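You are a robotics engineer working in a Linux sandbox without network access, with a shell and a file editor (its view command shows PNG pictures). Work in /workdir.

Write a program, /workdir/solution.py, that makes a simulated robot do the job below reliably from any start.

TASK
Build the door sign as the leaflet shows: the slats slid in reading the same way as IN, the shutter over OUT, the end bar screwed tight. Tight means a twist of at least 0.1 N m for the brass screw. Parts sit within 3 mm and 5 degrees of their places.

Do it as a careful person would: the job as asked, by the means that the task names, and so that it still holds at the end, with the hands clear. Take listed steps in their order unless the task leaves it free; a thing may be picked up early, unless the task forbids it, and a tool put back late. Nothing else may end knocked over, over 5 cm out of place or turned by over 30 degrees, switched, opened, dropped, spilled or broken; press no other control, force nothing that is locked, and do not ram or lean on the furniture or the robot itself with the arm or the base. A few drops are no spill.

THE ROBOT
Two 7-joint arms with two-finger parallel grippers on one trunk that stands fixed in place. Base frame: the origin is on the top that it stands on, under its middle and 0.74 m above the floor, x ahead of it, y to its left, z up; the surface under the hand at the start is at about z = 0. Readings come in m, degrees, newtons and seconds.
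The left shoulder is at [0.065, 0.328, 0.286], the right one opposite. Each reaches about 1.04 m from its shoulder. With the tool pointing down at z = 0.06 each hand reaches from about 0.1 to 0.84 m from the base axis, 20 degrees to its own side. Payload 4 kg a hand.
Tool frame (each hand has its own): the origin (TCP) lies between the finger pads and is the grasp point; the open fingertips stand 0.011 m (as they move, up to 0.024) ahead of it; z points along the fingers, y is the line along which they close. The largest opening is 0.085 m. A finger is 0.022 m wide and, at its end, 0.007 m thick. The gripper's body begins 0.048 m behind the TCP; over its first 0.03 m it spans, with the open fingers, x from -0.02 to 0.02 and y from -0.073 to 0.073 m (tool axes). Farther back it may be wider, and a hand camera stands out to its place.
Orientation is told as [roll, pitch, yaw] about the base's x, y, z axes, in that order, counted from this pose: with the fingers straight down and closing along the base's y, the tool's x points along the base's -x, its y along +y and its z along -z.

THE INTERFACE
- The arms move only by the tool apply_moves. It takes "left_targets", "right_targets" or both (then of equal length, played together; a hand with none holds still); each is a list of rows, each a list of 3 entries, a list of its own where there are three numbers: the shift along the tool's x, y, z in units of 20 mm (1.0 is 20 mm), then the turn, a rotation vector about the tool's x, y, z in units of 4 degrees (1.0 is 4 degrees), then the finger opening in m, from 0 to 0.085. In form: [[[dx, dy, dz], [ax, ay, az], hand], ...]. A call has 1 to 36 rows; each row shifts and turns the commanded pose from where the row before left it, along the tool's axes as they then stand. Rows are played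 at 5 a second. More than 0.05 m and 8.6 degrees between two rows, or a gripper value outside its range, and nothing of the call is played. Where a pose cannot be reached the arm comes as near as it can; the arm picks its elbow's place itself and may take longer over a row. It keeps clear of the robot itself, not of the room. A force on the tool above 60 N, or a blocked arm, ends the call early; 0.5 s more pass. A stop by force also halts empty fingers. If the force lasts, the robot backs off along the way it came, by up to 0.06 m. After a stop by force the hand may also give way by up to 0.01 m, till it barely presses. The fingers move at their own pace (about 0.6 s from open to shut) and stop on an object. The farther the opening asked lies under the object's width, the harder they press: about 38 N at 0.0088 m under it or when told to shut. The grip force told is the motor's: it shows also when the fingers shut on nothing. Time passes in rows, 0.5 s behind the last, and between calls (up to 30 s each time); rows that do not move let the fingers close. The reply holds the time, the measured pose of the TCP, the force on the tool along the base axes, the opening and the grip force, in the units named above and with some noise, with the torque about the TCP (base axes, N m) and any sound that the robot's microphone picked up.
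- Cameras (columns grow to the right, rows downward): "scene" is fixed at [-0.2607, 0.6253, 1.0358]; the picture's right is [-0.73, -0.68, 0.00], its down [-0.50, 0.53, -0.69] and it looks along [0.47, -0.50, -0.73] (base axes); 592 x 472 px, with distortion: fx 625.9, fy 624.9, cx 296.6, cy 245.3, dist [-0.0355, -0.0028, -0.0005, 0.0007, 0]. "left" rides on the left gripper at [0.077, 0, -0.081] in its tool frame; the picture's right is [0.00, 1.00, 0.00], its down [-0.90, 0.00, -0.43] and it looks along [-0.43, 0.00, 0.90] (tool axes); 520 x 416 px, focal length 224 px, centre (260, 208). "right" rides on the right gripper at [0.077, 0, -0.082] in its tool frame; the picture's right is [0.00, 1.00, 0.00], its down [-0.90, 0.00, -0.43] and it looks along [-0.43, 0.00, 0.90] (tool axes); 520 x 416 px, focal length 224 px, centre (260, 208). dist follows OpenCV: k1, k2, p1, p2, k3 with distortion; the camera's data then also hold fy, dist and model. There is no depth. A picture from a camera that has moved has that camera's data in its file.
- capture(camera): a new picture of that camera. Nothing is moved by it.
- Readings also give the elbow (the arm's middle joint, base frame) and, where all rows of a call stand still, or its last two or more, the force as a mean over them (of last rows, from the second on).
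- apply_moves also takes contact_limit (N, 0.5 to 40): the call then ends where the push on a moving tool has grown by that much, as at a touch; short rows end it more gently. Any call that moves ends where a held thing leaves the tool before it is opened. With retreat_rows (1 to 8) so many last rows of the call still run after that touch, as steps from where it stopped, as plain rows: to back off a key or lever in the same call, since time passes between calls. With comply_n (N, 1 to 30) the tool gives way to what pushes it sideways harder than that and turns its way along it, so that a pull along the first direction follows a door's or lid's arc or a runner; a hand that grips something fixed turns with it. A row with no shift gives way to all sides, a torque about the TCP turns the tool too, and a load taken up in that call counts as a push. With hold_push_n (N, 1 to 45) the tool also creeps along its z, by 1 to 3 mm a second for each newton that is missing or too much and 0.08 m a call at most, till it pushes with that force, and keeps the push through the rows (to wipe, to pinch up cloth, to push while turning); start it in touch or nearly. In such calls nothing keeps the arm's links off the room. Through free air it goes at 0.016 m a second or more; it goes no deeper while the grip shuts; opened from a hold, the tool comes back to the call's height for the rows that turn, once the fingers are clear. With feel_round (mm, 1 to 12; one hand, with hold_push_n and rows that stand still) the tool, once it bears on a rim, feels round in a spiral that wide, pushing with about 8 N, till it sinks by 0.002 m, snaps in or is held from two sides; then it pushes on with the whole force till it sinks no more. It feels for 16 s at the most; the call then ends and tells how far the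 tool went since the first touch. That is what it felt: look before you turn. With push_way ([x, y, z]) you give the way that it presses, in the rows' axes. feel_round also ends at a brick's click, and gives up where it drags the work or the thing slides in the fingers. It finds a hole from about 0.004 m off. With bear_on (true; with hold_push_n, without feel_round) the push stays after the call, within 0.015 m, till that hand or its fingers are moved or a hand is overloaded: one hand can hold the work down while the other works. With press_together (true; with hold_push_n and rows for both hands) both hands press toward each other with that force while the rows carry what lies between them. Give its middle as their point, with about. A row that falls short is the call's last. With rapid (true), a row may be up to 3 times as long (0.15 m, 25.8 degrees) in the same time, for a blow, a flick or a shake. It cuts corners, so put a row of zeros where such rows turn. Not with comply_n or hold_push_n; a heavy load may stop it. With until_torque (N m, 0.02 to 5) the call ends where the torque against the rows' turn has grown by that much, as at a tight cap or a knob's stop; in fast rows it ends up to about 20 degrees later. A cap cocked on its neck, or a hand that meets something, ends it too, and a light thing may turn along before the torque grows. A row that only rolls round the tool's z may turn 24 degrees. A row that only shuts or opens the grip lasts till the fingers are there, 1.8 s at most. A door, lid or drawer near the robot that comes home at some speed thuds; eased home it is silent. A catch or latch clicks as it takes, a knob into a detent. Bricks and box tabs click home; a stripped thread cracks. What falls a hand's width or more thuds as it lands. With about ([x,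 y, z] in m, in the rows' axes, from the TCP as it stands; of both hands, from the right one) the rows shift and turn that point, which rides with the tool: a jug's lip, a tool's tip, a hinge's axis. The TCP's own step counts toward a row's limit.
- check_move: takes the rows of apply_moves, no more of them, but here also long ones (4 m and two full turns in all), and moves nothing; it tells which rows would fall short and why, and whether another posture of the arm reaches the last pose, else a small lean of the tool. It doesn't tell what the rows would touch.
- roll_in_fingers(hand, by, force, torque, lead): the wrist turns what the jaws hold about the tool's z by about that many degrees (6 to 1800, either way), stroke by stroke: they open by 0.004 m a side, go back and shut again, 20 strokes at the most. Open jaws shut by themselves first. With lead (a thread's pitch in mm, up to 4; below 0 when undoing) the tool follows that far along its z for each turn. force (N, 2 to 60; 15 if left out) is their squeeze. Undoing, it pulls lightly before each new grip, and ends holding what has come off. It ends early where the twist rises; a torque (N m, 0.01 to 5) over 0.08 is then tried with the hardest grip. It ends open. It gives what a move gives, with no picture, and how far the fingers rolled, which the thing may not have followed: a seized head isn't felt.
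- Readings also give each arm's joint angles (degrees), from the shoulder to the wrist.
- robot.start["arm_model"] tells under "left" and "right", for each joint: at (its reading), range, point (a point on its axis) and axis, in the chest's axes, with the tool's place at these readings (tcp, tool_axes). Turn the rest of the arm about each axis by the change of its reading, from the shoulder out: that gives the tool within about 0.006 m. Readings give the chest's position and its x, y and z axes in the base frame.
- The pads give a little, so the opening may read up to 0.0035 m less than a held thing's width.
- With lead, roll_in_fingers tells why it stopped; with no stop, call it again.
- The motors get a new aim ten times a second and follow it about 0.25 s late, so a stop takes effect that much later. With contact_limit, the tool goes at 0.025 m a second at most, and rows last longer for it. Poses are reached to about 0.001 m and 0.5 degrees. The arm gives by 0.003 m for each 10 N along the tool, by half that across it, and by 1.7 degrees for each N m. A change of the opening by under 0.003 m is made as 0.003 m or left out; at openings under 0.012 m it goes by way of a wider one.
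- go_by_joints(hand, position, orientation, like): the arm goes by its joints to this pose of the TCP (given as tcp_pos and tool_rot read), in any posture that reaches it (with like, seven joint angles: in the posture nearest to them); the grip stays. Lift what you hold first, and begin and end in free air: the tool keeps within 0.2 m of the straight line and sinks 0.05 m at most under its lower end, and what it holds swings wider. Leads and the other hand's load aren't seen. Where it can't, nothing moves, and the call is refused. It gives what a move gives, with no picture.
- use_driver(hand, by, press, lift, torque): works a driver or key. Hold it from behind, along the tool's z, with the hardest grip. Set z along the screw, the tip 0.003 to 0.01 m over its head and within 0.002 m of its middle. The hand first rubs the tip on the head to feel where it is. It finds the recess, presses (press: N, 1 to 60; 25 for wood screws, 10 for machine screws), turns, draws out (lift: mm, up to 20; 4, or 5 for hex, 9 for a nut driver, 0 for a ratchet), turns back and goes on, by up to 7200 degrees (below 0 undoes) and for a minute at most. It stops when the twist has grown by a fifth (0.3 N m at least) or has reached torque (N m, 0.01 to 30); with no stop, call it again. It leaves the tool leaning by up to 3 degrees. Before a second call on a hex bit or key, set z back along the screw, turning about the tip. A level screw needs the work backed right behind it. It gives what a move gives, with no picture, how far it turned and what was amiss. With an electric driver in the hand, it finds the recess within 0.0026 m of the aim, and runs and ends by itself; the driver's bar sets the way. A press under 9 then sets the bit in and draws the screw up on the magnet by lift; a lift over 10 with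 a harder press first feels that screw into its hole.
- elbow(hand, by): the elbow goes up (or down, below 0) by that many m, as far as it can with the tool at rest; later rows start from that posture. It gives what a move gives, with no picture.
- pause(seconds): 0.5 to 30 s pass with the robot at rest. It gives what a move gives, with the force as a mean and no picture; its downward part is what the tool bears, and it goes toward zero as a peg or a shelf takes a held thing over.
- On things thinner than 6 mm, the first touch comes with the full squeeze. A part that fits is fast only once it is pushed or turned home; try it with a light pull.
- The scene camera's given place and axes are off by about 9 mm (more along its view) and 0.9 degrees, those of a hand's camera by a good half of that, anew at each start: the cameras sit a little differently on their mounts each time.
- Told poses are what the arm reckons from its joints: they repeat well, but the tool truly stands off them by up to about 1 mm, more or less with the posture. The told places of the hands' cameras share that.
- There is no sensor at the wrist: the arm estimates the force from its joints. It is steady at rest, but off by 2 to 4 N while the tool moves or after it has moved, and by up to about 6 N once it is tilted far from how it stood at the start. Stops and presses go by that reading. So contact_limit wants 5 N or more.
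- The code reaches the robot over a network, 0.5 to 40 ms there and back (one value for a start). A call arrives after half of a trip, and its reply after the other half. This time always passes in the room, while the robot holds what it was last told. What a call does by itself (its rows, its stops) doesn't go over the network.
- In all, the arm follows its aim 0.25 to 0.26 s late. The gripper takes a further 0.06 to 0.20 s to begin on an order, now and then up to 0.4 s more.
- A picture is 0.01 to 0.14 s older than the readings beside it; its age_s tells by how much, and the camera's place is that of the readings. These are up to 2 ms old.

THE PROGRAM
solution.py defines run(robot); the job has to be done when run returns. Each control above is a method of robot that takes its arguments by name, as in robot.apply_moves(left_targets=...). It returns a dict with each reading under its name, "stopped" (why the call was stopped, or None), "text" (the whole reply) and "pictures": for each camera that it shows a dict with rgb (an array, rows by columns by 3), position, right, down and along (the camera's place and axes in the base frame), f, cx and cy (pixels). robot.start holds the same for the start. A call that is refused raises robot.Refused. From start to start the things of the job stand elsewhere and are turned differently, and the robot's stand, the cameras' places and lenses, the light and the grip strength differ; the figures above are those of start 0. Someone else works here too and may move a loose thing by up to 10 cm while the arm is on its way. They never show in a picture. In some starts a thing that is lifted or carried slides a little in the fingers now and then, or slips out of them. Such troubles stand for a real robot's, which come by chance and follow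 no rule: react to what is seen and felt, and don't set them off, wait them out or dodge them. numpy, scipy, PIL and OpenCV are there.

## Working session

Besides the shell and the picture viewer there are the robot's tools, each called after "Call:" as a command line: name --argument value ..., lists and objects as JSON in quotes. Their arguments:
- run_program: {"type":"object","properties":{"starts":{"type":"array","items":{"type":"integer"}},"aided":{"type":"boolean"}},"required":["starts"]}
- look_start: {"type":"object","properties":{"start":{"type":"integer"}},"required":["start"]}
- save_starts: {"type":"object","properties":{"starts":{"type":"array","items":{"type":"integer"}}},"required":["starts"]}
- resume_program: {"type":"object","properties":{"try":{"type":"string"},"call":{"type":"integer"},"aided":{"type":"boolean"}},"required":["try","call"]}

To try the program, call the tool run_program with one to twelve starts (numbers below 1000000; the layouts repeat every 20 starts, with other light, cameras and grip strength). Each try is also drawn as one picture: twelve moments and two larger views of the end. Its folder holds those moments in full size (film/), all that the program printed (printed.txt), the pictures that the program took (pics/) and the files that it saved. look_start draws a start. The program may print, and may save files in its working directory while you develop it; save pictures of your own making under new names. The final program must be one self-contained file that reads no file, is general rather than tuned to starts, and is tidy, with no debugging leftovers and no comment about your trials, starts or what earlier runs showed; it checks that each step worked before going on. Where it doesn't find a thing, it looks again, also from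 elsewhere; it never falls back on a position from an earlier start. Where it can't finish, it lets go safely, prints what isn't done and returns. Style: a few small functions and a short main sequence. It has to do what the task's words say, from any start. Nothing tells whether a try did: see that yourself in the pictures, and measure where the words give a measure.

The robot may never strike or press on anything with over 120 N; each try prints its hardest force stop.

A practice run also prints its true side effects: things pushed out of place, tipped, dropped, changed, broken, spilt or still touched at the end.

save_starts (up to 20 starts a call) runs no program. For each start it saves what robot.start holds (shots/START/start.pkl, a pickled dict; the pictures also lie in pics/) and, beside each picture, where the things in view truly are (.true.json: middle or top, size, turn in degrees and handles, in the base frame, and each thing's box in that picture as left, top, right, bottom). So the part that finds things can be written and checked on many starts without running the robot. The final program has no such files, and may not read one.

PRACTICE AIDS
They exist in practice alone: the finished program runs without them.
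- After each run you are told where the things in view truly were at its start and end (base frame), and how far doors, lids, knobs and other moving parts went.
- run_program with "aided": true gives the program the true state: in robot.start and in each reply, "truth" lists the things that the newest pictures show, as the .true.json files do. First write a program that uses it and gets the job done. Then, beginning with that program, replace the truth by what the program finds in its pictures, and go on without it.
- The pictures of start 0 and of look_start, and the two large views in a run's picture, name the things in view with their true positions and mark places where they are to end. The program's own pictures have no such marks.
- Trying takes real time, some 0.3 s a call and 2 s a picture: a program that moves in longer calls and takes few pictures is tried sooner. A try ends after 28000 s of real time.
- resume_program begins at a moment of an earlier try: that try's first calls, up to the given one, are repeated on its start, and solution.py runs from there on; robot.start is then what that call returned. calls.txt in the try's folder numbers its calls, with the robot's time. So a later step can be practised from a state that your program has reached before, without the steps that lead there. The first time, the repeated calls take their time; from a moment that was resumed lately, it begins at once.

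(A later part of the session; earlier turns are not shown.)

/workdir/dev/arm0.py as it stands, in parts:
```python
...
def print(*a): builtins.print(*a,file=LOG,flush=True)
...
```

View /workdir/runs/078_start222/film.png

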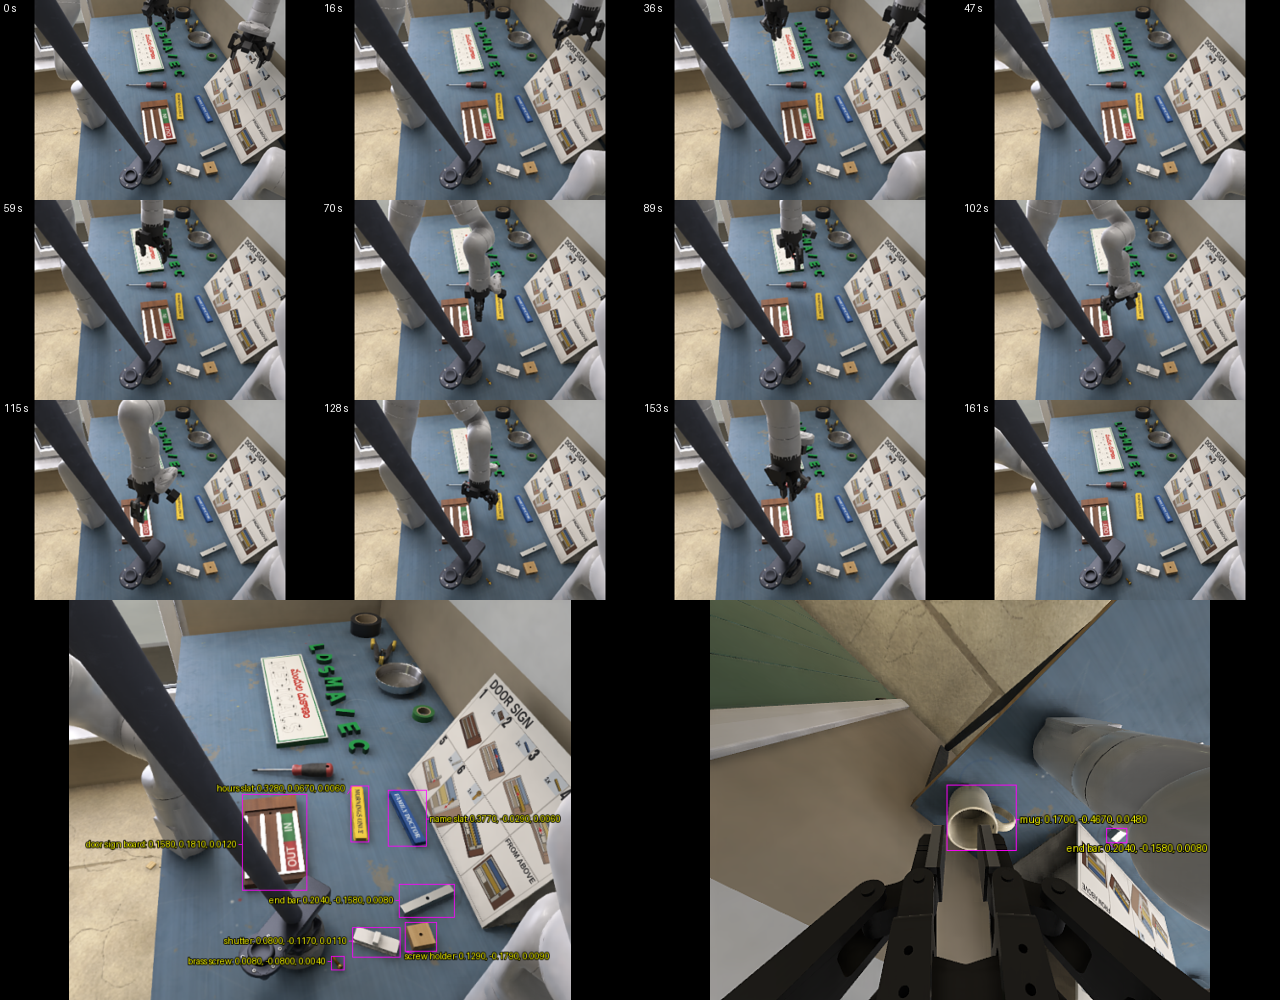

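```bash
cd /workdir; sed -n 560,900p solution.py
```

```text
            points += [solid[i] + (solid[j] - solid[i]) * (k + 0.5) / count for k in range(count)]
            normals += [np.array([along[1], -along[0]]) / np.linalg.norm(along)] * count
    points, normals = np.array(points), np.array(normals)
    free = sample(cover, (view.project(moved(pose, points)) + 1.5 * normals)[None])[0] < 0.5
    return points[free], normals[free]


def edges(view, thing, pose, span):
    """Where, within `span` pixels of the silhouette, the background's hue first gives way to another."""
    points, normals = outline(view, thing.solids, pose)
    pixels = view.project(moved(pose, points))
    steps = np.arange(-span - 2, span + 2.1, 0.25)
    probes = pixels[:, None] + steps[:, None] * normals[:, None]
    strip = sample(view.rgb, probes) + 8
    behind = strip[:, -6:].mean(1, keepdims=True)
    unlike = np.linalg.norm(np.cross(strip, behind), axis=2) / np.linalg.norm(behind, axis=2) / np.sqrt(np.linalg.norm(strip, axis=2))
    unlike = np.tanh(np.maximum.accumulate(unlike[:, ::-1], 1)[:, ::-1] / 2) * 2
    fall = unlike[:, :-8] - unlike[:, 8:]
    peak = (fall * np.linalg.norm(strip[:, :-8] - strip[:, 8:], axis=2) if span < 3 else fall).argmax(1)
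    found = (fall.max(1) > 0.25) & (peak > 0) & (peak < fall.shape[1] - 1)
    if thing.name == "board":
        found &= view.colour("solid, not shaded stain", strip[:, -1] - 8) < 0.9
    visible = sample(view.clear, probes).min(1) > 0.9
    return points[visible], normals[visible], np.where(found, (pixels * normals).sum(1) + steps[4:-4][peak], np.nan)[visible]


def refine(views, thing, pose, raised=False, guesses=None):
    """Fits the pose to the silhouettes and tells what share of them agrees; the board's ends must agree by themselves.

    A raised thing's height and slope are fitted too. Given a guess for each view, so is the camera's mount.
    """
    arm = views[0].arm
    scale = np.array([0.01, 0.01, 0.01 * raised, 10, 5 * raised, 1] + [0.005] * 3 + [0.01] * 3)[:12 if guesses else 6]
    for span in (10, 6, 3, 2) if thing.marks or raised else (6, 3, 2):
        found = [edges(view, thing, guesses[i] if guesses and span == 10 else pose, span) for i, view in enumerate(views)]

        def changed(change):
            return pose @ frame(*change[:4]) @ pitch(change[4]), arm.mount + change[6:] if guesses else None

        def gaps(change):
            trial, mount = changed(change)
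            return np.concatenate([(view.project(moved(trial, points), mount) * normals).sum(1) + 0.6 * np.tanh(change[5]) - seen
                                   for view, (points, normals, seen) in zip(views, found)])

        change = scale * least_squares(lambda x: np.append(np.nan_to_num(gaps(x * scale)), 0.3 * x), np.zeros(len(scale)),
                                       loss="cauchy", f_scale=span / 5, max_nfev=15).x
        agrees, (pose, mount) = abs(gaps(change)) < 1, changed(change)
        if guesses:
            arm.mount = mount
    ends = agrees[np.concatenate([abs(points[:, 0]) > 0.114 for points, *_ in found])]
    return pose, min(agrees.sum() / max(len(agrees), 20), ends.mean() + 0.1 if len(ends) > 10 else 1)


def fit(views, thing, pose, raised=False):
    """The thing's pose by its silhouette, its words and its hole, and how well the pictures bear that out."""
    pose, share = refine(views, thing, pose, raised)
    if thing.text:
        worded, match = read(views, thing, pose)
        return (pose, 1.2 * share * (match < 0.6)) if thing.face_down else (worded, max(share, match))
    hole = dark_spot(views[0], pose @ frame(z=thing.top)) if thing.name == "end bar" and len(views) == 1 else None
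    return pose if hole is None else pose @ frame(pose[:3, 0] @ (hole - pose)[:3, 3]), share


def creep(before, after, thing, held):
    """By how many pixels the held thing's ends and middle have shifted between two pictures."""
    shifts = []
    for x in np.linspace(thing.low[0], thing.high[0], 5):
        strips = []
        for view, reach in ((before, 10), (after, 18)):
            spot = before.project(moved(before.tool @ held, [[x, -thing.width / 3, thing.top], [x, thing.width / 3, thing.top]]))
            pixels = np.linspace(*spot, 12)[None] + np.arange(-reach, reach, 0.25)[:, None, None] * [0, 1]
            strip = sample(np.log(view.rgb + 8), pixels)
            strips.append(np.sqrt(np.linalg.norm(strip[4:] - strip[:-4], axis=2) + 0.02))
        match = cv2.matchTemplate(strips[1], strips[0], cv2.TM_CCOEFF_NORMED)[:, 0]
        shifts.append((match.argmax() / 4 - 8, match.max()))
    return np.array(shifts)


def screw_length(view):
    """How far along its axis the gripped screw seems to reach."""
    xs = np.arange(0.01, 0.034, 0.0002)
    shank = moved(view.tool @ np.linalg.inv(SCREW_GRIP), [[(x, y, 0) for x in xs] for y in (-0.001, 0, 0.001)])
    return xs[sample(view.colour("yellow"), view.project(shank)).mean(0) > 0.5].max(initial=0)


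# Balls (x, y, z, radius) in the tool's frame that stand for the camera, the knuckles, the body and the wrist.
HAND_SHAPE = np.array([(0.077, 0.03, -0.085, 0.025), (0.077, -0.03, -0.085, 0.025),
                       (0, 0.025, -0.02, 0.016), (0, -0.025, -0.02, 0.016), (0, 0.04, -0.055, 0.025), (0, -0.04, -0.055, 0.025),
                       (0, 0, -0.11, 0.045), (0, 0, -0.2, 0.045), (0, 0, -0.31, 0.06)])
# Points in front of the board's mouth over which the slats pass.
LANE = np.array([(x, y, 0) for x in np.arange(0.125, 0.24, 0.018) for y in np.arange(-0.02, 0.06, 0.018)])


class Bench:
    """Where the bench is free, and where something low or tall stands on it."""

    STEP = 0.004

    def __init__(self, views, things, arms):
        self.things, self.pillars = things, np.array([arm.base for arm in arms])
        self.middle, ticks = things[0].pose[:2, 3], np.arange(-0.7, 0.7, self.STEP)
        taken, odd = (chart(views, colour, frame(*self.middle, 0.008), ticks, ticks) < 0.65 for colour in ("bench", "plain"))
        taken, odd = taken.astype(np.uint8), odd.astype(np.uint8)
        for thing in things:
            for layer in (taken, odd) if thing.pose is not None else ():
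                fill(layer, self.cells(moved(thing.pose, thing.box(0.012))), 0)
        tall = cv2.morphologyEx(odd, cv2.MORPH_OPEN, cv2.getStructuringElement(cv2.MORPH_ELLIPSE, (17, 17)))
        _, labels, stats, _ = cv2.connectedComponentsWithStats(taken | tall)
        taken = (taken | tall) * (stats[labels, cv2.CC_STAT_AREA] > 16)
        self.low, self.tall = ((cv2.distanceTransform(1 - layer, cv2.DIST_L2, 5) - cv2.distanceTransform(layer, cv2.DIST_L2, 5)) * self.STEP
                               for layer in (taken, tall))

    def cells(self, points):
        return (points[..., :2] - self.middle + 0.7) / self.STEP

    def room(self, points, *ignored):
        """How far rows of points are from anything on the bench."""
        gaps = [thing.distance(points) for thing in self.things if thing.pose is not None and not thing.fitted and thing not in ignored]
        return np.min(gaps + [sample(self.low, self.cells(points))], 0)

    def headroom(self, points):
        """How far rows of points are from tall things, which lean away from the board, and from the robot's pillars."""
        out = points[..., :2] - self.middle
        under = points[..., :2] - 0.15 * points[..., 2:] * out / np.maximum(np.linalg.norm(out, axis=-1, keepdims=True), 0.1)
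        pillars = np.linalg.norm(points[..., None, :2] - self.pillars, axis=-1).min(-1) - 0.05
        post = np.linalg.norm(points[..., :2], axis=-1) - np.interp(points[..., 2], (0.07, 0.13), (0.05, 0.03))
        return np.min([sample(self.tall, self.cells(under)) + 0.18 * points[..., 2], pillars, post], 0)

    def effort(self, arm, tool, thing):
        """How awkward it is to hold the thing with the tool at this pose: below 1 it is easy."""
        strain = arm.strain(tool, frame(z=0.06) @ tool)
        if np.isinf(strain):
            return strain
        tips = [(x, side * (thing.width / 2 + 0.009), 0.016, 0.005) for x in (-0.006, 0.006) for side in (1, -1)]
        balls = np.vstack([HAND_SHAPE, tips])
        points = moved(tool, balls[None, :, :3])
        low = np.where(points[..., 2] - balls[:, 3] < 0.02, self.room(points, thing), 1)
        gap = (np.minimum(self.headroom(points), low) - balls[:, 3]).min()
        return strain + 100 * max(0.0, 0.008 - gap) + 500 * max(0.0, -gap)

    def route(self, arm, goal):
        """The bow of a sweep that keeps off tall things and takes a load over few others; also whether those are high."""
        start, end, board, bar, options = arm.polar(arm.aim), arm.polar(goal), self.things[0], self.things[4], []
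        shallow = [thing for thing in self.things if thing.pose is not None and thing.high[2] < 0.017 and not thing.raised]
        outs, asides = (0, -0.05, 0.05, -0.1, 0.1, -0.16, 0.16), (0, -8, 8, -16, 16, -28, 28)
        leans = (0, -12, -25) if max(start[4], end[4]) > 10 else (0,)
        for out, aside, early, lean in product(outs, asides, (0, -0.25, 0.25), leans):
            bow = np.array([out, aside, 0, early * (end - start)[3], lean])
            poses = arm.sweep(goal, 0.04, bow)
            tight = np.maximum(0.015 + HAND_SHAPE[:, 3] - self.headroom(moved(poses, HAND_SHAPE[:, :3])), 0).max(1)
            cost, high = 100 * tight.sum() + arm.hardship(poses[::2]), False
            if arm.load:
                rim = moved(poses @ arm.held, arm.load.rim())
                tracks = (board.distance(rim) < 0.008) & (moved(np.linalg.inv(board.pose), rim)[..., 0] < (0.083 if bar.fitted else 0.064))
                high = (tracks | (self.room(rim, arm.load, board, *shallow) < 0.005)).any()
                over = (tracks.any(1).sum() * 2 + (self.room(rim, arm.load, board) < 0.008).any(1).sum()
                        + (board.distance(rim) < 0).any(1).sum())
                cost += 2 * over + 5 * high + 500 * np.maximum(0.01 - self.headroom(rim), 0).max(1).sum()
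            if cost == 0 and not options:
                return bow, high
            options.append((cost + len(poses) + 10 * abs(out) + abs(aside) / 20 + abs(early), bow, high))
        return min(options, key=lambda option: option[0])[1:]

    def spots(self, thing):
        """Poses in front of the robot where the thing could lie, with room round it and a clear way to the board, nearest first."""
        board, ticks = self.things[0], np.arange(-0.39, 0.4, 0.03)
        poses = np.array([frame(*board.pose[:2, 3] + (x, y), 0, yaw) for x in ticks for y in ticks for yaw in range(0, 360, 30)])
        room, ends = self.room(moved(poses, thing.rim()), thing).min(1), moved(poses, [thing.low * [1, 0, 0], thing.high * [1, 0, 0]])
        way = self.headroom(np.hstack(np.linspace(ends, board.pose[:3, 3], 14))).min(1)
        lane = np.linalg.norm(poses[:, None, :2, 3] - moved(board.pose, LANE)[:, :2], axis=-1).min(1) * (1 if thing.top > 0.012 else np.inf)
        rank = np.linalg.norm(poses[:, :2, 3] - thing.pose[:2, 3], axis=1) - 5 * np.minimum(room, 0.05) - 3 * np.minimum(lane, 0.08)
        rank -= 0.02 * poses[:, :2, 0] @ thing.pose[:2, 0]
        return [poses[i] for i in np.argsort(rank) if room[i] > 0.02 and way[i] > 0.04 and poses[i, 0, 3] > 0.12]

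    def board_moves(self, arms):
        """Shifts and turns of the board, the best first, after which slats can be slid in and an arm reaches everything."""
        board, ticks = self.things[0], np.arange(-0.24, 0.25, 0.02)
        moves = np.array([(x, y, 0, turn) for x in ticks for y in ticks for turn in range(-180, 180, 15)])
        cost = np.hypot(np.linalg.norm(moves[:, :2], axis=1), moves[:, 3] / 600)
        cost += 0.05 * (cost > 0.001)
        allowed = np.minimum(self.room(moved(board.pose, board.rim()[None]), board), 0.012)
        for share in np.linspace(0.1, 1, 10):
            poses = board.pose @ np.array([frame(*move * share) for move in moves])
            cost += 20 * np.maximum(allowed - self.room(moved(poses, board.rim()), board), 0).max(1)
        flat = [thing for thing in self.things if thing.high[2] < 0.013]
        cost += 100 * np.maximum(0.01 - self.room(moved(poses, LANE), board, *flat).min(1), 0)
        work = moved(poses, [(x, y, 0.1) for x, y in ((-0.01, -TRACK), (HOLE, 0), (0.15, TRACK), (0.21, 0), (0.21, TRACK))])
        cost += 20 * np.maximum(0.1 - self.headroom(work).min(1), 0)
        reach = []
        for arm in arms:
            out = work[..., :2] - arm.base
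            radii = np.linalg.norm(out, axis=-1)
            facing_base = (out * poses[:, None, :2, 0]).sum(-1) / radii
            reach.append(20 * np.maximum(abs(radii - 0.475) - 0.213, 0).max(1) + np.maximum(facing_base[:, 2:] - 0.8, 0).max(1))
        cost += np.min(reach, 0)
        return moves[np.argsort(cost)], np.sort(cost)


class Hands:
    """Finding, picking up, carrying and putting down the things of the job."""

    SURVEY = 0.33

    def __init__(self, robot):
        self.robot, self.things = robot, things()
        self.board = self.things[0]
        self.arms = [Arm(robot, "left"), Arm(robot, "right")]
        self.bench = None

    def look(self, arm):
        return View(arm, self.robot.capture(camera=arm.side)["pictures"][arm.side])

    def reach(self, arm, goal, opening=0.085):
        """Takes the empty hand to the goal, the other arm out of the way."""
        for other in self.arms:
            if other is not arm:
                other.park()
        arm.unpark(goal)
        for _ in range(2):
            arm.rise(0.1 if arm.adrift else min(goal[2, 3], 0.1))
            arm.anchor()
            arm.opening = opening
            arrived = arm.travel(goal, self.bench.route(arm, goal)[0]) if self.bench else arm.travel(goal)
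            if not arm.flipped:
                break
        return arrived

    def easiest(self, poses, thing=None, onward=()):
        """The arm and the tool pose that are least awkward, also after the onward shifts, and how awkward they are."""
        options = [(arm, pose, max(self.bench.effort(arm, shift @ pose, thing or self.board) for shift in (frame(), *onward)))
                   for arm in self.arms for pose in poses]
        return min(options, key=lambda option: option[2] + 1.2 * option[0].parked)

    def plausible(self, thing, pose, level):
        """Whether a thing can be there: away from the leaflet's drawings and, if raised, resting on something."""
        rim = moved(pose, thing.rim()[None])
        if self.bench is None or thing is self.board:
            return True
        return self.bench.headroom(rim).mean() > 0 and (not level or (pose[2, 3] > 0.003 and self.bench.room(rim, thing).min() < 0.005))

    def locate(self, views, thing, centre, radius, least=0.3, fallen=False):
        """Updates the thing's pose from the pictures; tells whether it was there. A fallen one may rest in any way."""
        others = [other for other in self.things if other is not thing and other.pose is not None]
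        fits = [(least, None, thing.posture)]
        for posture, level in product(thing.postures, (0.0, FACE)) if fallen else [(thing.posture, 0.0)]:
            thing.assume(posture)
            taken = [moved(other.pose, other.solids[1] if level and other is self.board else other.box(0.004))
                     for other in others if not (level and thing.text)]
            matches = search(views, thing, centre, radius, level, taken)
            for score, rough in [(score, rough) for score, rough in matches if score > least and self.plausible(thing, rough, 0.0)][:3]:
                for guess in rough @ np.array([frame(), *thing.doubts]):
                    pose, share = fit(views, thing, guess, level > 0)
                    fits.append((score * share * self.plausible(thing, pose, level), pose, posture))
        _, pose, posture = max(fits, key=lambda option: option[0])
        thing.assume(posture)
        if pose is not None:
            thing.place(pose)
        return pose is not None

    def confirm(self, view, thing):
        """Refines the thing's pose where it still lies about as expected."""
        pose, share = fit([view], thing, thing.pose)
        if share > thing.least:
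            thing.place(pose)
        return share > thing.least

    def look_round(self, arm, radius, azimuth, height):
        views = []
        for twist in (0, 60, 120):
            pose = arm.at(radius, azimuth, height, twist * arm.sign)
            if self.bench is None or self.bench.effort(arm, pose, self.board) < 2 and self.reach(arm, pose):
                arm.travel(pose)
                views.append(self.look(arm))
        return views

    def survey(self):
        """Finds the board and the parts, and maps the bench."""
        for arm in self.arms:
            arm.untangle()
        views = [view for arm in self.arms for view in self.look_round(arm, *arm.polar(arm.aim)[:2], self.SURVEY)]
        spare = [(arm, azimuth * arm.sign) for azimuth in (-55, -10) for arm in self.arms]
        while not self.locate(views, self.board, np.array([0.3, 0.0]), 0.85, 0.06):
            if not spare:
                raise Unfinished("the board is not to be found")
            arm, azimuth = spare.pop(0)
            self.reach(arm, arm.at(0.3, azimuth, self.SURVEY, 0))
            views += self.look_round(arm, 0.3, azimuth, self.SURVEY)
        self.bench = Bench(views, self.things, self.arms)
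        for arm in self.arms:
            arm.park()
        self.arms = [arm for arm in self.arms if arm.polar(self.board.pose)[0] < 0.85]
        views = [view for view in views if view.arm in self.arms] + [view for arm in self.arms for view in self.calibrate(arm)]
        for thing in [thing for thing in self.things[1:] if not self.locate(views, thing, self.board.pose[:2, 3], 0.55, 0.24)]:
            self.find(thing)
        self.bench = Bench(views, self.things, self.arms)

    def calibrate(self, arm):
        """Learns how the camera sits on the hand from views of the board."""
        for _ in range(3):
            radius, azimuth = arm.polar(self.board.pose)[:2]
            radius, views = np.clip(radius, 0.28, 0.64), []
            for aside, height, twist in ((0.13, 0.22, 0), (0.03, 0.1, 120), (0, 0.08, 0), (-0.03, 0.1, -120), (-0.13, 0.22, 0)):
                poses = [arm.at(radius, azimuth + np.degrees(aside / radius) * arm.sign, height, t) for t in range(-120, 121, 20)]
                costs = [self.bench.effort(arm, pose, self.board) + abs(arm.polar(pose)[3] - twist) / 100 for pose in poses]
                self.reach(arm, poses[np.argmin(costs)])
                views.append(self.look(arm))
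            guesses = [self.board.pose for view in views if self.locate([view], self.board, self.board.pose[:2, 3], 0.15, 0.05)]
            if len(guesses) == len(views):
                pose, share = refine(views, self.board, guesses[2], guesses=guesses)
                if share > 0.65:
                    self.board.pose = pose
                    return views
                arm.mount = np.zeros(6)
        raise Unfinished("the " + arm.side + " camera does not agree with the board")

    def find(self, thing):
        """Searches the bench from several places, beginning where the thing was last."""
        last = (self.board if thing.pose is None else thing).pose[:2, 3]
        ticks, seen = np.arange(-0.4, 0.5, 0.1), []
        for spot in sorted((last + (x, y) for x in ticks for y in ticks), key=lambda spot: np.linalg.norm(spot - last)):
            if any(np.linalg.norm(spot - other) < 0.03 + 0.5 * np.linalg.norm(spot - last) for other in seen):
                continue
            arm, pose, effort = self.easiest([frame(*spot, 0.2, yaw) @ pointing() for yaw in range(0, 360, 45)], thing)
            views = self.look_round(arm, *arm.polar(pose)[:3]) if effort < 2 else []
            if views:
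                seen.append(spot)
                if thing is not self.board:
                    self.follow(views)
                if self.locate(views, thing, spot, 0.25, 0.22, thing is not self.board and thing.home is not None):
                    return
        raise Unfinished("the " + thing.name + " is not to be found")

    def approach(self, arm, thing, grip):
        """Looks at the thing from above the grip; False if it is not where it was, with its pose brought up to date."""
        expected = thing.pose
        if self.reach(arm, frame(z=0.085) @ expected @ grip, 0.06):
            view = self.look(arm)
            if not thing.raised:
                self.locate([view], thing, expected[:2, 3], 0.13)
            if self.confirm(view, thing):
                return alike(thing.pose, expected)
```

```bash
cd /workdir; python3 - <<'E'
import cv2,glob,numpy as np,os
fs=sorted(glob.glob('runs/078_start222/pics/*_left.png'))[4:]
ims=[]
for f in fs:
    im=cv2.imread(f); im=cv2.resize(im,None,fx=0.75,fy=0.75); cv2.putText(im,os.path.basename(f),(5,20),0,0.6,(0,255,255),2); ims.append(im)
while len(ims)%5: ims.append(ims[0]*0)
cv2.imwrite('/tmp/m.png',np.vstack([np.hstack(ims[i:i+5]) for i in range(0,len(ims),5)]))
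print(len(fs))
E
cat runs/078_start222/pics/053_left.json; sed -n 75,560p solution.py
```

```text
15
{"position": [0.243, 0.0251, 0.1597], "right": [-0.8577, -0.5141, -0.0055], "down": [-0.4657, 0.7723, 0.4321], "along": [-0.218, 0.3732, -0.9018], "f": 224.2, "cx": 260.0, "cy": 208.0, "age_s": 0.03}    turn = Rotation.from_matrix(start[:3, :3].T @ goal[:3, :3]).as_rotvec()
    count = int(max(np.linalg.norm(shift) / pace, np.linalg.norm(turn) / min(4 * pace, 0.145))) + 1
    poses = [frame(*start[:3, 3] + shift * step / count) for step in range(1, count + 1)]
    for step, pose in enumerate(poses, 1):
        pose[:3, :3] = start[:3, :3] @ Rotation.from_rotvec(turn * step / count).as_matrix()
    return poses


def fingertip(opening):
    """How far the fingertips stand ahead of the TCP."""
    return 0.0106 + 0.057 * (np.sqrt(1 - (0.65 - (0.085 - opening) / 0.114) ** 2) - 0.76)


class Arm:
    def __init__(self, robot, side):
        self.robot, self.side = robot, side
        self.sign = 1 if side == "left" else -1
        self.base = np.array(robot.start["arm_model"][side]["point"][0][:2])
        self.note(robot.start)
        self.aim, self.opening = self.pose, 0.085
        camera = robot.start["pictures"][side]
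        self.lever = np.array([camera["right"], camera["down"], camera["along"]]) @ (camera["position"] - self.pose[:3, 3])
        self.mount = np.zeros(6)
        self.parked, self.adrift, self.knocks = False, False, 0
        self.load = self.held = self.reference = None

    def note(self, reply):
        self.reply, self.stopped = reply, reply["stopped"]
        self.width, self.angles = reply[self.side + "_grip_width"], reply[self.side + "_joint angles"]
        self.flipped = self.angles[5] < -5
        self.pose = frame(*reply[self.side + "_tcp_pos"])
        turn = Rotation.from_euler("xyz", reply[self.side + "_tool_rot"], degrees=True)
        self.pose[:3, :3] = turn.as_matrix() @ np.diag([-1.0, 1.0, -1.0])

    def joints(self, pose):
        """Joint angles that reach the pose with the elbow straight up, or None."""
        span = moved(pose, [0, 0, -HAND]) - [*self.base, SHOULDER_Z]
        length = np.linalg.norm(span)
        if not 0.245 < length < 0.725:
            return None
        elbow = np.arccos((length**2 - UPPER_ARM**2 - FOREARM**2) / (2 * UPPER_ARM * FOREARM))
        shoulder = np.arccos(span[2] / length) - np.arcsin(FOREARM * np.sin(elbow) / length)
        swing = np.arctan2(span[1], span[0])
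        wrist = Rotation.from_euler("ZY", [swing, shoulder + elbow]).as_matrix().T @ pose[:3, :3]
        roll, bend = np.arctan2(wrist[1, 2], wrist[0, 2]), np.arccos(np.clip(wrist[2, 2], -1, 1))
        twist = np.arctan2(-wrist[2, 1], wrist[2, 0])
        return np.degrees([swing, shoulder, 0, elbow, roll, bend, twist]) * [-self.sign, 1, 1, 1, self.sign, 1, self.sign]

    def strain(self, *poses):
        """0 where the arm reaches all poses at ease, more towards its limits, inf beyond them."""
        worst = 0.0
        for pose in poses:
            q = self.joints(pose)
            if q is None or not 2 < q[5] < 112 or abs(q[4]) > 95 or abs(q[6]) > 168:
                return np.inf
            off_post = np.linalg.norm(np.linspace(self.base, moved(pose, [0, 0, -HAND])[:2], 20), axis=1).min()
            worst = max(worst, (abs(q[6]) - 115) / 30, (q[3] - 130) / 20, (35 - q[3]) / 20, (0.09 - off_post) * 60)
        return worst

    def hardship(self, poses):
        """What it costs to pass through the poses: much near the arm's limits, and where the forearm would have to spin."""
        rolls = [joints[4] for joints in map(self.joints, poses) if joints is not None]
        return 200 * sum(self.strain(pose) > 2 for pose in poses) + 2 * np.maximum(abs(wrap(np.diff(rolls))) - 30, 0).sum()

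    def play(self, poses, free=False, **options):
        """Moves through the poses, in free air with an eye on the elbow; tells whether the hand got to the last one."""
        rows, rolls = [], []
        for goal in poses:
            for pose in line(self.aim, goal, 0.048):
                step, joints = np.linalg.inv(self.aim) @ pose, self.joints(pose)
                turn = Rotation.from_matrix(step[:3, :3]).as_rotvec(degrees=True)
                rows.append([(step[:3, 3] / 0.02).tolist(), (turn / 4).tolist(), self.opening])
                rolls.append(0.0 if joints is None else joints[4])
                self.aim = pose
        while rows:
            lagging = abs(np.append(rolls, np.inf) - self.angles[4]) > 22
            count = np.clip(lagging.argmax(), 2, 8) if free else 36
            part, rows, rolls = rows[:count], rows[count:], rolls[count:]
            self.note(self.robot.apply_moves(**{self.side + "_targets": part}, **options))
            if free and not self.stopped:
                self.raise_elbow()
            if self.stopped:
                break
        if not self.stopped and np.linalg.norm((self.aim - self.pose)[:3, 3]) > 0.002:
            self.note(self.robot.apply_moves(**{self.side + "_targets": [[[0, 0, 0], [0, 0, 0], self.opening]] * 5}))
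            self.adrift |= np.linalg.norm((self.aim - self.pose)[:3, 3]) > 0.002
        miss = np.linalg.inv(self.aim) @ self.pose
        arrived = np.linalg.norm(miss[:3, 3]) < 0.005 and np.trace(miss[:3, :3]) > 2.997
        if self.stopped or not arrived:
            self.aim, self.adrift = self.pose.copy(), True
        if "row's line" in str(self.stopped):
            self.aim[:3, :3] = poses[-1][:3, :3]
        if "passed its limit" in str(self.stopped):
            self.knocks += 1
            if self.knocks > 2:
                raise Unfinished("something unseen is in the " + self.side + " arm's way")
        return arrived and not self.stopped

    def raise_elbow(self):
        """Brings the elbow back up if it has swung far out to the side, where a wall may be."""
        elbow, wrist = self.reply[self.side + "_elbow"][:2] - self.base, moved(self.pose, [0, 0, -HAND])[:2] - self.base
        ahead, aside, _ = moved(frame(yaw=-bearing(wrist)), [*elbow, 0])
        if ahead > 0.05 and abs(aside) > 0.08:
            with suppress(self.robot.Refused):
                self.note(self.robot.elbow(hand=self.side, by=0.2))

    def slide(self, goal, pace=0.03, **options):
        """Goes in a straight line, by at most `pace` metres a row."""
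        return self.play(line(self.aim, goal, pace) + [goal], **options)

    def polar(self, pose):
        """Radius, azimuth, height, twist and lean of a tool pose, as seen from the arm's base."""
        out = pose[:2, 3] - self.base
        lean = np.degrees(np.arcsin(pose[2, 0]))
        return np.array([np.linalg.norm(out), bearing(out), pose[2, 3], wrap(heading(pose) - bearing(out)), lean])

    def at(self, radius, azimuth, height, twist, lean=0.0):
        return frame(*self.base, height, azimuth) @ frame(radius, yaw=twist) @ pointing(lean)

    def sweep(self, goal, pace, bow=np.zeros(5)):
        """Poses that swing round the base to the goal, so that the wrist never has to pass its stop."""
        start, end = self.polar(self.aim), self.polar(goal)
        most = abs(end - start) + 4 * abs(bow)
        length = np.linalg.norm([most[0], np.radians(most[1]) * max(start[0], end[0]), most[2]])
        turn = np.hypot(abs((end - start)[[1, 3]].sum()) + 4 * abs(bow[[1, 3]].sum()), most[4])
        shares = np.linspace(0, 1, int(max(length / pace, turn / 7.5)) + 2)[1:]
        return np.array([self.at(*start + (end - start) * t + 4 * t * (1 - t) * bow) for t in shares])

    def travel(self, goal, bow=np.zeros(5)):
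        return self.play([*self.sweep(goal, 0.04, bow), goal], free=True)

    def grip(self, opening):
        self.opening = opening
        return self.play([self.aim])

    def release(self):
        self.grip(self.load.width + 0.011)
        self.load = None

    def squared(self, pose, grip):
        """Where a thing that lay at the pose is once the fingers have centred it and turned it square."""
        square = frame(yaw=heading(self.pose) - heading(pose @ grip)) @ pose
        square[:3, 3] = pose[:3, 3]
        closing = self.pose[:2, 1]
        return frame(*closing * (closing @ (self.pose - square @ grip)[:2, 3])) @ square

    def lowest(self, tool):
        """How high the lowest point of the load is with the tool at this pose."""
        return moved(tool @ self.held, self.load.corners)[:, 2].min()

    def lifted(self, tool, height):
        return frame(z=height - self.lowest(tool)) @ tool

    def tool_for(self, pose):
        """Where the tool has to be for its load to be at the pose."""
        return pose @ np.linalg.inv(self.held)

    def rise(self, height):
        if self.aim[2, 3] < height - 0.005:
            self.slide(frame(z=height - self.aim[2, 3]) @ self.aim, 0.02)

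    def jump(self, goal, joints):
        """Goes by the joints, after which the pose that later rows start from is known exactly."""
        angles = Rotation.from_matrix(goal[:3, :3] @ np.diag([-1.0, 1.0, -1.0])).as_euler("xyz", degrees=True)
        self.note(self.robot.go_by_joints(hand=self.side, position=goal[:3, 3].tolist(), orientation=angles.tolist(), like=list(joints)))
        self.aim, self.adrift = goal, False

    def anchor(self):
        """Makes the commanded pose known again after a stop, and sets the elbow and the wrist right if they have strayed."""
        with suppress(self.robot.Refused):
            if abs(wrap(self.angles[2])) > 65 or self.flipped:
                self.rise(0.22)
                self.untangle()
            elif self.adrift:
                self.jump(self.pose, self.angles)

    def untangle(self):
        """Goes to a posture with the elbow up, above the same part of the bench."""
        radius, azimuth = self.polar(self.aim)[:2]
        goal = self.at(min(radius, 0.42), azimuth, 0.33, 0)
        self.jump(goal, self.joints(goal).tolist())

    def park(self):
        """Folds the arm close to its base and swings it aside."""
        if not self.parked:
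            azimuth = self.polar(self.aim)[1]
            self.rise(0.12)
            self.anchor()
            self.opening = 0.02
            self.fold((0.28, azimuth), (0.175, azimuth), (0.175, 90 * self.sign))
            self.parked = True

    def unpark(self, goal):
        if self.parked:
            self.fold((0.175, self.polar(goal)[1]), (0.28, self.polar(goal)[1]))
            self.parked, self.adrift = False, True

    def fold(self, *stations):
        for radius, azimuth in stations:
            self.travel(self.at(radius, azimuth, 0.29, 90 * self.sign))


def block(x0, x1, half, z0, z1, cut=0.0):
    """Corners of a block that is symmetric about y = 0, its upright edges cut off by `cut`."""
    plan = [(x0, half - cut), (x0 + cut, half), (x1 - cut, half), (x1, half - cut)]
    return np.array([(x, side * y, z) for x, y in plan for side in (1, -1) for z in (z0, z1)]) / 1000


def rod(x0, x1, radius):
    """Points round both ends of a cylinder along x."""
    turn = np.radians(np.arange(0, 360, 30))
    return np.array([(x, radius * np.cos(a), radius * np.sin(a)) for x in (x0, x1) for a in turn]) / 1000


# The ink of the slats' words, in cells of 2 x 3 mm.
FAMILY_DOCTOR = ("48754146203640155246355203762440146553034453025443356654353431575630",
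                 "49733257512673367157256100496510057159483039486001117713840274683970",
                 "49853556732457456157256101179200057149483029585001007712840274697930",
                 "59613512654424246256256344268300157464145355136444127720353441683683")
MORNINGS_ONLY = ("26720352133331253321441132532530321332412434100343411530333521276254",
                 "16972793471175282471476241841684326710216842004920681685334911049671",
                 "14597483560066295840424851841417926702742479105920592418934910107921",
                 "15354373153352272362420441742511622643735445111543632411634733516931")
# From the screw's own frame (origin in the head, x towards the tip) to where it lies or stands on the bench.
SCREW_LYING, SCREW_STANDING = frame(z=0.0052) @ pitch(8), frame(z=0.024) @ pitch(90)
SCREW_GRIP = np.linalg.inv(SCREW_LYING) @ frame(z=0.001) @ pointing(50) @ frame(0.011, 0, -fingertip(0.0104))
# Likewise for the screwdriver, whose own frame is in its tip.
DRIVER_LYING = frame(0.1025, 0, 0.0055) @ pitch(3.3)
DRIVER_STANDING = pitch(90) @ np.linalg.inv(DRIVER_LYING)
DRIVER_GRIP = DRIVER_LYING @ frame(-0.17) @ pointing(58) @ frame(z=-0.014)

# One way for a thing to rest: its convex solids, its width between the fingers, the height of its top face,
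# the turn after which it looks the same, the grips for fitting it and those that will do for shifting it.
Posture = namedtuple("Posture", "solids width top symmetry grips spare_grips")


class Thing:
    """A part of the job: how it looks, how a rough match may be mistaken, how it is held, and what is known of its pose."""

    def __init__(self, name, colour, least, *postures, marks=(), text=None, doubts=()):
        self.name, self.colour, self.least, self.marks, self.text, self.doubts = name, colour, least, marks, text, doubts
        self.postures, self.pose, self.home, self.fitted, self.failed_grips = postures, None, None, False, []
        self.assume(postures[0])

    def assume(self, posture):
        self.solids, self.width, self.top, self.symmetry, self.grips, self.spare_grips = self.posture = posture
        self.face_down = self.text is not None and posture is not self.postures[0]
        self.corners = np.vstack(self.solids)
        self.low, self.high = self.corners.min(0), self.corners.max(0)

    def place(self, pose):
        """Takes on the pose, or the one that looks the same and is nearest to its last."""
        turn = 0 if self.pose is None else wrap(heading(self.pose) - heading(pose))
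        self.pose = pose @ frame(yaw=round(turn / self.symmetry) * self.symmetry)

    @property
    def raised(self):
        """Whether it lies on something other than the bench."""
        return self.pose[2, 3] > 0.001

    def box(self, margin=0.0):
        low, high = self.low * 1000 - margin * 1000, self.high * 1000 + margin * 1000
        return block(low[0], high[0], high[1], 0, self.high[2] * 1000)

    def rim(self):
        """Points round its plan, about 2 cm apart."""
        xs, ys = (np.linspace(self.low[i], self.high[i], int((self.high[i] - self.low[i]) / 0.02) + 2) for i in (0, 1))
        return np.array([(x, y, 0) for x in xs for y in ys if x in xs[[0, -1]] or y in ys[[0, -1]]])

    def distance(self, points):
        local = moved(np.linalg.inv(self.pose), points)[..., :2]
        return np.linalg.norm(local - np.clip(local, self.low[:2], self.high[:2]), axis=-1)


def from_above(width, tips, reach=0.0):
    """Upright grips with the fingertips at a height: at the middle, and up to `reach` from it."""
    shifts = (0, 0.5, -0.5, 1, -1) if reach else (0,)
    return [frame(shift * reach, 0, tips + fingertip(width), yaw) @ pointing() for shift in shifts for yaw in (180, 0)]


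def slats():
    slat, shutter = ([block(-half, half, 15.4, 0, 3, 3), block(-half, half, 12.5, 3, 11, 2)] for half in (79.3, 39.5))
    face_up = Posture(slat, 0.025, 0.011, 360, from_above(0.025, 0.0042)[:1], from_above(0.025, 0.0042, 0.055))
    by_an_end = [frame(yaw=yaw) @ frame(-0.05, 0, 0.0108) @ pointing(60) @ frame(z=-fingertip(0.031)) for yaw in (0, 180)]
    face_down = Posture([solid * [1, 1, -1] + [0, 0, 0.011] for solid in slat], 0.031, 0.011, 180,
                        by_an_end, from_above(0.031, 0.0042, 0.055))
    shutter = Posture(shutter + [block(-5, 5, 10.5, 11, 21)], 0.025, 0.011, 180,
                      from_above(0.025, 0.0042), from_above(0.025, 0.0042, 0.027))
    return [Thing("name slat", "blue", 0.66, face_up, face_down, text=FAMILY_DOCTOR),
            Thing("hours slat", "yellow", 0.66, face_up, face_down, text=MORNINGS_ONLY),
            Thing("shutter", "grey", 0.4, shutter)]


def screw_and_driver():
    screw = [rod(-1.5, 2, 5), rod(2, 23, 2.5), rod(23, 24, 1.8)]
    askew = [frame(yaw=yaw) @ frame(x) @ grip for yaw in (0, 20, -20) for x in (0, -0.006) for grip in from_above(0.0104, 0.002)]
    lying = Posture([moved(SCREW_LYING, solid) for solid in screw], 0.0104, 0.004, 360, [SCREW_LYING @ SCREW_GRIP], askew)
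    round_head = [frame(yaw=yaw) @ SCREW_STANDING @ SCREW_GRIP for yaw in range(0, 360, 30)]
    standing = Posture([moved(SCREW_STANDING, solid) for solid in screw], 0.0104, 0.025, 1, round_head, round_head)
    handle = np.vstack([rod(-204, -203, 7), rod(-196, -157, 16), rod(-128, -127, 13)])
    driver = [moved(DRIVER_LYING, solid) for solid in (handle, rod(-127, -106, 13), rod(-106, -2, 2.7))]
    across = [frame(x, 0, 0.0145, yaw) @ pointing(lean) @ frame(z=-0.013)
              for x in (-0.045, -0.06) for yaw in (0, 180) for lean in (0, 20, -20)]
    marks = [("red", block(-98, -85, 11, 0, 0)), ("red", block(-22, -6, 10, 0, 0)), ("solid", block(5, 95, 1.5, 0, 0))]
    return [Thing("screw", "brass", 0.4, lying, standing, doubts=[frame(0.022, yaw=180)]),
            Thing("screwdriver", "solid", 0.3, Posture(driver, 0.0328, 0.017, 360, [DRIVER_GRIP], across), marks=marks)]


def things():
    board = [block(-115, 115, 62, 0, 16), block(-105.3, 60, 58.9, 16, 21.8), block(-105.3, -99.3, 59, 16, 23.6)]
    by_rails = [frame(x) @ grip for x in (0, 0.022, -0.022, 0.044, -0.044, -0.064, -0.082) for grip in from_above(0.0463, 0.0172)]
    board = Posture(board, 0.0463, FACE, 360, by_rails, [])
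    marks = [("wood", block(82, 112, 58, 0, 0)), ("green", block(-15, 55, 9, 0, 0) - [0, TRACK, 0])]
    bar = Posture([block(-55.8, 55.8, 8.5, 0, 16)], 0.017, 0.016, 180, from_above(0.017, 0.0103), from_above(0.017, 0.008, 0.04))
    return [Thing("board", "solid", 0.55, board, marks=marks, doubts=[frame(0.018), frame(-0.018)]),
            *slats(), Thing("end bar", "grey", 0.4, bar), *screw_and_driver()]


def ramp(value, zero, one):
    return np.clip((value - zero) / (one - zero), 0, 1)


def fill(image, points, value=1):
    cv2.fillConvexPoly(image, cv2.convexHull(np.round(np.clip(points, -9999, 9999) * 8).astype(np.int32)), value, shift=3)


def sample(image, pixels):
    pixels = pixels.astype(np.float32)
    return cv2.remap(image, pixels[..., 0], pixels[..., 1], cv2.INTER_LINEAR)


def tints(rgb):
    """How warm, how verdant and how light colours are."""
    red, green, blue = np.moveaxis(np.log(rgb + 8), -1, 0)
    return np.array([red - blue, green - (red + blue) / 2, (red + green + blue) / 3])


def plain(warm, verdant, light):
    return ramp(np.hypot(warm, 2 * verdant), 0.22, 0.13)


def foreign(warm, verdant, light):
    """Neither the plain bench nor a stain on it."""
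    stain = ramp(warm, 0.75, 0.65) * ramp(abs(verdant - 0.075 * warm), 0.035, 0.02) * ramp(abs(light), 0.4, 0.3) * (warm > 0)
    return (1 - plain(warm, verdant, light)) * (1 - stain)


COLOURS = {
    "plain": plain,
    "solid": foreign,
    "solid, not shaded stain": lambda w, v, light: foreign(w, v, np.maximum(light, light / 3)),
    "bench": lambda w, v, light: 1 - foreign(w, v, light),
    "verdant": lambda w, v, light: v,
    "light": lambda w, v, light: light,
    "cold light": lambda w, v, light: light - w / 2 - v / 3,
    "blue": lambda w, v, light: ramp(w, -0.12, -0.25),
    "yellow": lambda w, v, light: ramp(w, 0.7, 1.0) * ramp(v, 0.12, 0.22),
    "brass": lambda w, v, light: (ramp(w, 0.25, 0.5) * ramp(v, -0.12, -0.04)
                                  * np.maximum(ramp(w / 2 - light, 0.25, 0.45), ramp(w, 0.7, 0.9))),
    "wood": lambda w, v, light: ramp(w, 0.5, 0.7) * ramp(abs(v + 0.04), 0.15, 0.08),
    "red": lambda w, v, light: ramp(v, -0.12, -0.25) * ramp(w, 0.6, 0.9),
    "green": lambda w, v, light: ramp(v, 0.15, 0.3) * ramp(w, 0.7, 0.5),
    "grey": lambda w, v, light: ramp(w, 0.13, 0.22) * ramp(w, 0.55, 0.45) * ramp(abs(v + 0.01), 0.08, 0.05) * ramp(light, -0.45, -0.25),
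}


class View:
    """A picture of a hand camera, with its geometry and its colours."""

    def __init__(self, arm, picture):
        self.arm, self.tool = arm, arm.pose
        self.axes = np.array([picture["right"], picture["down"], picture["along"]])
        self.focal, self.centre = picture["f"], np.array([picture["cx"], picture["cy"]]) - 0.5
        self.picture, self.clear = picture["rgb"], np.ones(picture["rgb"].shape[:2], np.float32)
        half, tip = arm.width / 2, fingertip(arm.width)
        knuckle = tip / 2 - 0.042
        pad = [(x, half + y, tip + z) for x in (-0.013, 0.014)
               for y, z in ((-0.003, 0.002), (0.011, 0.002), (0.018, -0.054), (-0.003, -0.054))]
        link = [(x, y, z) for x in (-0.02, 0.021)
                for y, z in ((half - 0.003, knuckle), (half + 0.029, knuckle), (half / 2 + 0.051, -0.055), (0.012, -0.05))]
        for solid in (pad, link, block(-20, 21, 73, -78, -50)):
            for side in (1, -1):
                fill(self.clear, self.project(moved(self.tool, np.array(solid) * [1, side, 1])), 0)
        if arm.load:
            fill(self.clear, self.project(moved(self.tool @ arm.held, arm.load.corners)), 0)
        tint = tints(self.rgb)
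        bench = (abs(tint[0] + 0.3) < 0.15) & (abs(tint[1] - 0.02) < 0.05) & (self.clear > 0)
        self.usual = np.median(tint[:, bench], axis=1) if bench.sum() > 500 else np.float32([-0.3, 0.02, 4.7])

    @property
    def rgb(self):
        return cv2.GaussianBlur(self.picture.astype(np.float32), (0, 0), 0.7)

    def colour(self, name, rgb=None):
        """How much of a colour each pixel of the picture, or each one given, has, judged against the bench's usual tint."""
        return COLOURS[name](*(tint - usual for tint, usual in zip(tints(self.rgb if rgb is None else rgb), self.usual)))

    def camera(self, mount=None):
        """The camera's place and axes, corrected for how it really sits on its mount."""
        mount = self.arm.mount if mount is None else mount
        return self.tool[:3, 3] + (self.arm.lever + mount[:3]) @ self.axes, Rotation.from_rotvec(mount[3:]).as_matrix() @ self.axes

    def project(self, points, mount=None):
        origin, axes = self.camera(mount)
        local = (points - origin) @ axes.T
        return local[..., :2] / np.maximum(local[..., 2:], 0.005) * self.focal + self.centre


def chart(views, colour, pose, xs, ys):
    """A colour's plan on the grid xs, ys in the plane of the pose; near and steep views count most, unseen is 0."""
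    grid = moved(pose, np.stack([*np.meshgrid(xs, ys), np.zeros((len(ys), len(xs)))], -1))
    total, weights = 0.0, 1e-6
    for view in views:
        pixels, rays = view.project(grid), grid - view.camera()[0]
        weight = sample(view.clear, pixels) * rays[..., 2] ** 2 / (rays**2).sum(-1) ** 3
        total, weights = total + weight * sample(view.colour(colour), pixels), weights + weight
    return (total / weights).astype(np.float32)


def search(views, thing, centre, radius, level=0.0, taken=()):
    """The best matches of the thing's plan view within the radius and off the places taken, as (score, pose)."""
    step = np.clip(radius / 120, 0.0008, 0.002) * (2 if thing.marks else 1)
    size = int((np.hypot(*np.maximum(thing.high, -thing.low)[:2]) + 0.014) / step)
    ticks = np.arange(-int(radius / step) - size, int(radius / step) + size + 1) * step
    parts = [(thing.colour, thing.solids)] + [(colour, [mark]) for colour, mark in thing.marks]
    bench, *layers = [chart(views, colour, frame(*centre, level + thing.top), ticks, ticks) for colour, _ in [("bench", 0)] + parts]
    if level:
        layers[0] = np.minimum(layers[0], 1 - chart(views, "wood", frame(*centre, level + thing.top), ticks, ticks))
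    if thing.text:
        layers[0] = cv2.morphologyEx(layers[0], cv2.MORPH_CLOSE, np.ones((int(0.008 / step) * 2 + 1,) * 2))
    around = np.minimum(1 - layers[0], 1 if level else bench)
    for corners in taken:
        for layer, value in ((layers[0], 0), (around, 0.8)):
            fill(layer, (corners[:, :2] - centre - ticks[0]) / step, value)
    best, yaws, found = -1.0, 0, []
    for yaw in range(0, 360, 6):
        masks = np.zeros((len(parts), 2 * size + 1, 2 * size + 1), np.float32)
        for mask, (_, solids) in zip(masks, parts):
            for points in solids:
                fill(mask, moved(frame(yaw=yaw), points)[:, :2] / step + size)
        gap = cv2.distanceTransform((1 - masks[0]).astype(np.uint8), cv2.DIST_L2, 3) * step
        ring = ((gap > 0.004) & (gap < 0.013)).astype(np.float32)
        apart, *inside = [cv2.matchTemplate(layer, mask / mask.sum(), cv2.TM_CCORR)
                          for layer, mask in zip([around] + layers, [ring, *masks])]
        score = np.prod(np.maximum(inside, 0), 0) ** (1 / len(inside)) * apart**2
        best, yaws = np.maximum(best, score), np.where(score > best, yaw, yaws)
    for _ in range(16):
        row, column = np.unravel_index(best.argmax(), best.shape)
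        found.append((best[row, column], frame(*(centre + ticks[[column + size, row + size]]), level, yaws[row, column])))
        cv2.circle(best, (int(column), int(row)), int(0.03 / step), -1, -1)
    return found


def read(views, slat, pose):
    """The pose, turned round and shifted so that the slat's words match best, and how well they match."""
    letters, fits = cv2.resize(np.float32([list(row) for row in ("0" * 68, *slat.text, "0" * 68)]), (272, 36)), []
    for turned in (pose, pose @ frame(yaw=180)):
        ink = chart(views, "light", turned @ frame(z=slat.top), np.arange(-147.5, 148) / 2000, np.arange(25.5, -26, -1) / 2000)
        ink = (cv2.GaussianBlur(ink, (0, 0), 1.5) - cv2.blur(ink, (41, 105))) * (1 if slat.colour == "blue" else -1)
        _, match, _, (column, row) = cv2.minMaxLoc(cv2.matchTemplate(ink, letters, cv2.TM_CCOEFF_NORMED))
        fits.append((turned @ frame((column - 12) / 2000, (8 - row) / 2000) if match > slat.least else turned, match))
    return max(fits, key=lambda fit: fit[1])


def dark_spot(view, pose, radius=0.0033, shade="light"):
    """The pose shifted to the middle of the round spot near its origin, or None."""
    ticks, turns = np.arange(-0.0051, 0.0052, 0.00015), np.arange(24) * np.pi / 12
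    middles = np.array([(x, y, 0) for x in ticks for y in ticks])
    circle = np.c_[np.cos(turns), np.sin(turns), 0 * turns]
    inside, outside = (sample(view.colour(shade), view.project(moved(pose, middles[:, None] + ring * circle)))
                       for ring in (0.7 * radius, 1.3 * radius))
    contrast = np.sort(outside - inside, axis=1)[:, :16].mean(1)
    return pose @ frame(*middles[contrast > 0.8 * contrast.max()].mean(0)) if contrast.max() > 0.2 else None


def outline(view, solids, pose):
    """Points on the silhouette of the solids, and its outward normals in the picture."""
    points, normals, cover = [], [], np.zeros_like(view.clear)
    for solid in solids:
        flat = view.project(moved(pose, solid))
        fill(cover, flat)
        hull = cv2.convexHull(flat.astype(np.float32), returnPoints=False)[:, 0]
        sides = flat[np.roll(hull, -1)] - flat[hull]
        counts = np.diff(np.ceil(np.linalg.norm(sides, axis=1).cumsum() / 2), prepend=0).clip(max=60).astype(int)
        for i, j, along, count in zip(hull, np.roll(hull, -1), sides, counts):
            points += [solid[i] + (solid[j] - solid[i]) * (k + 0.5) / count for k in range(count)]
```

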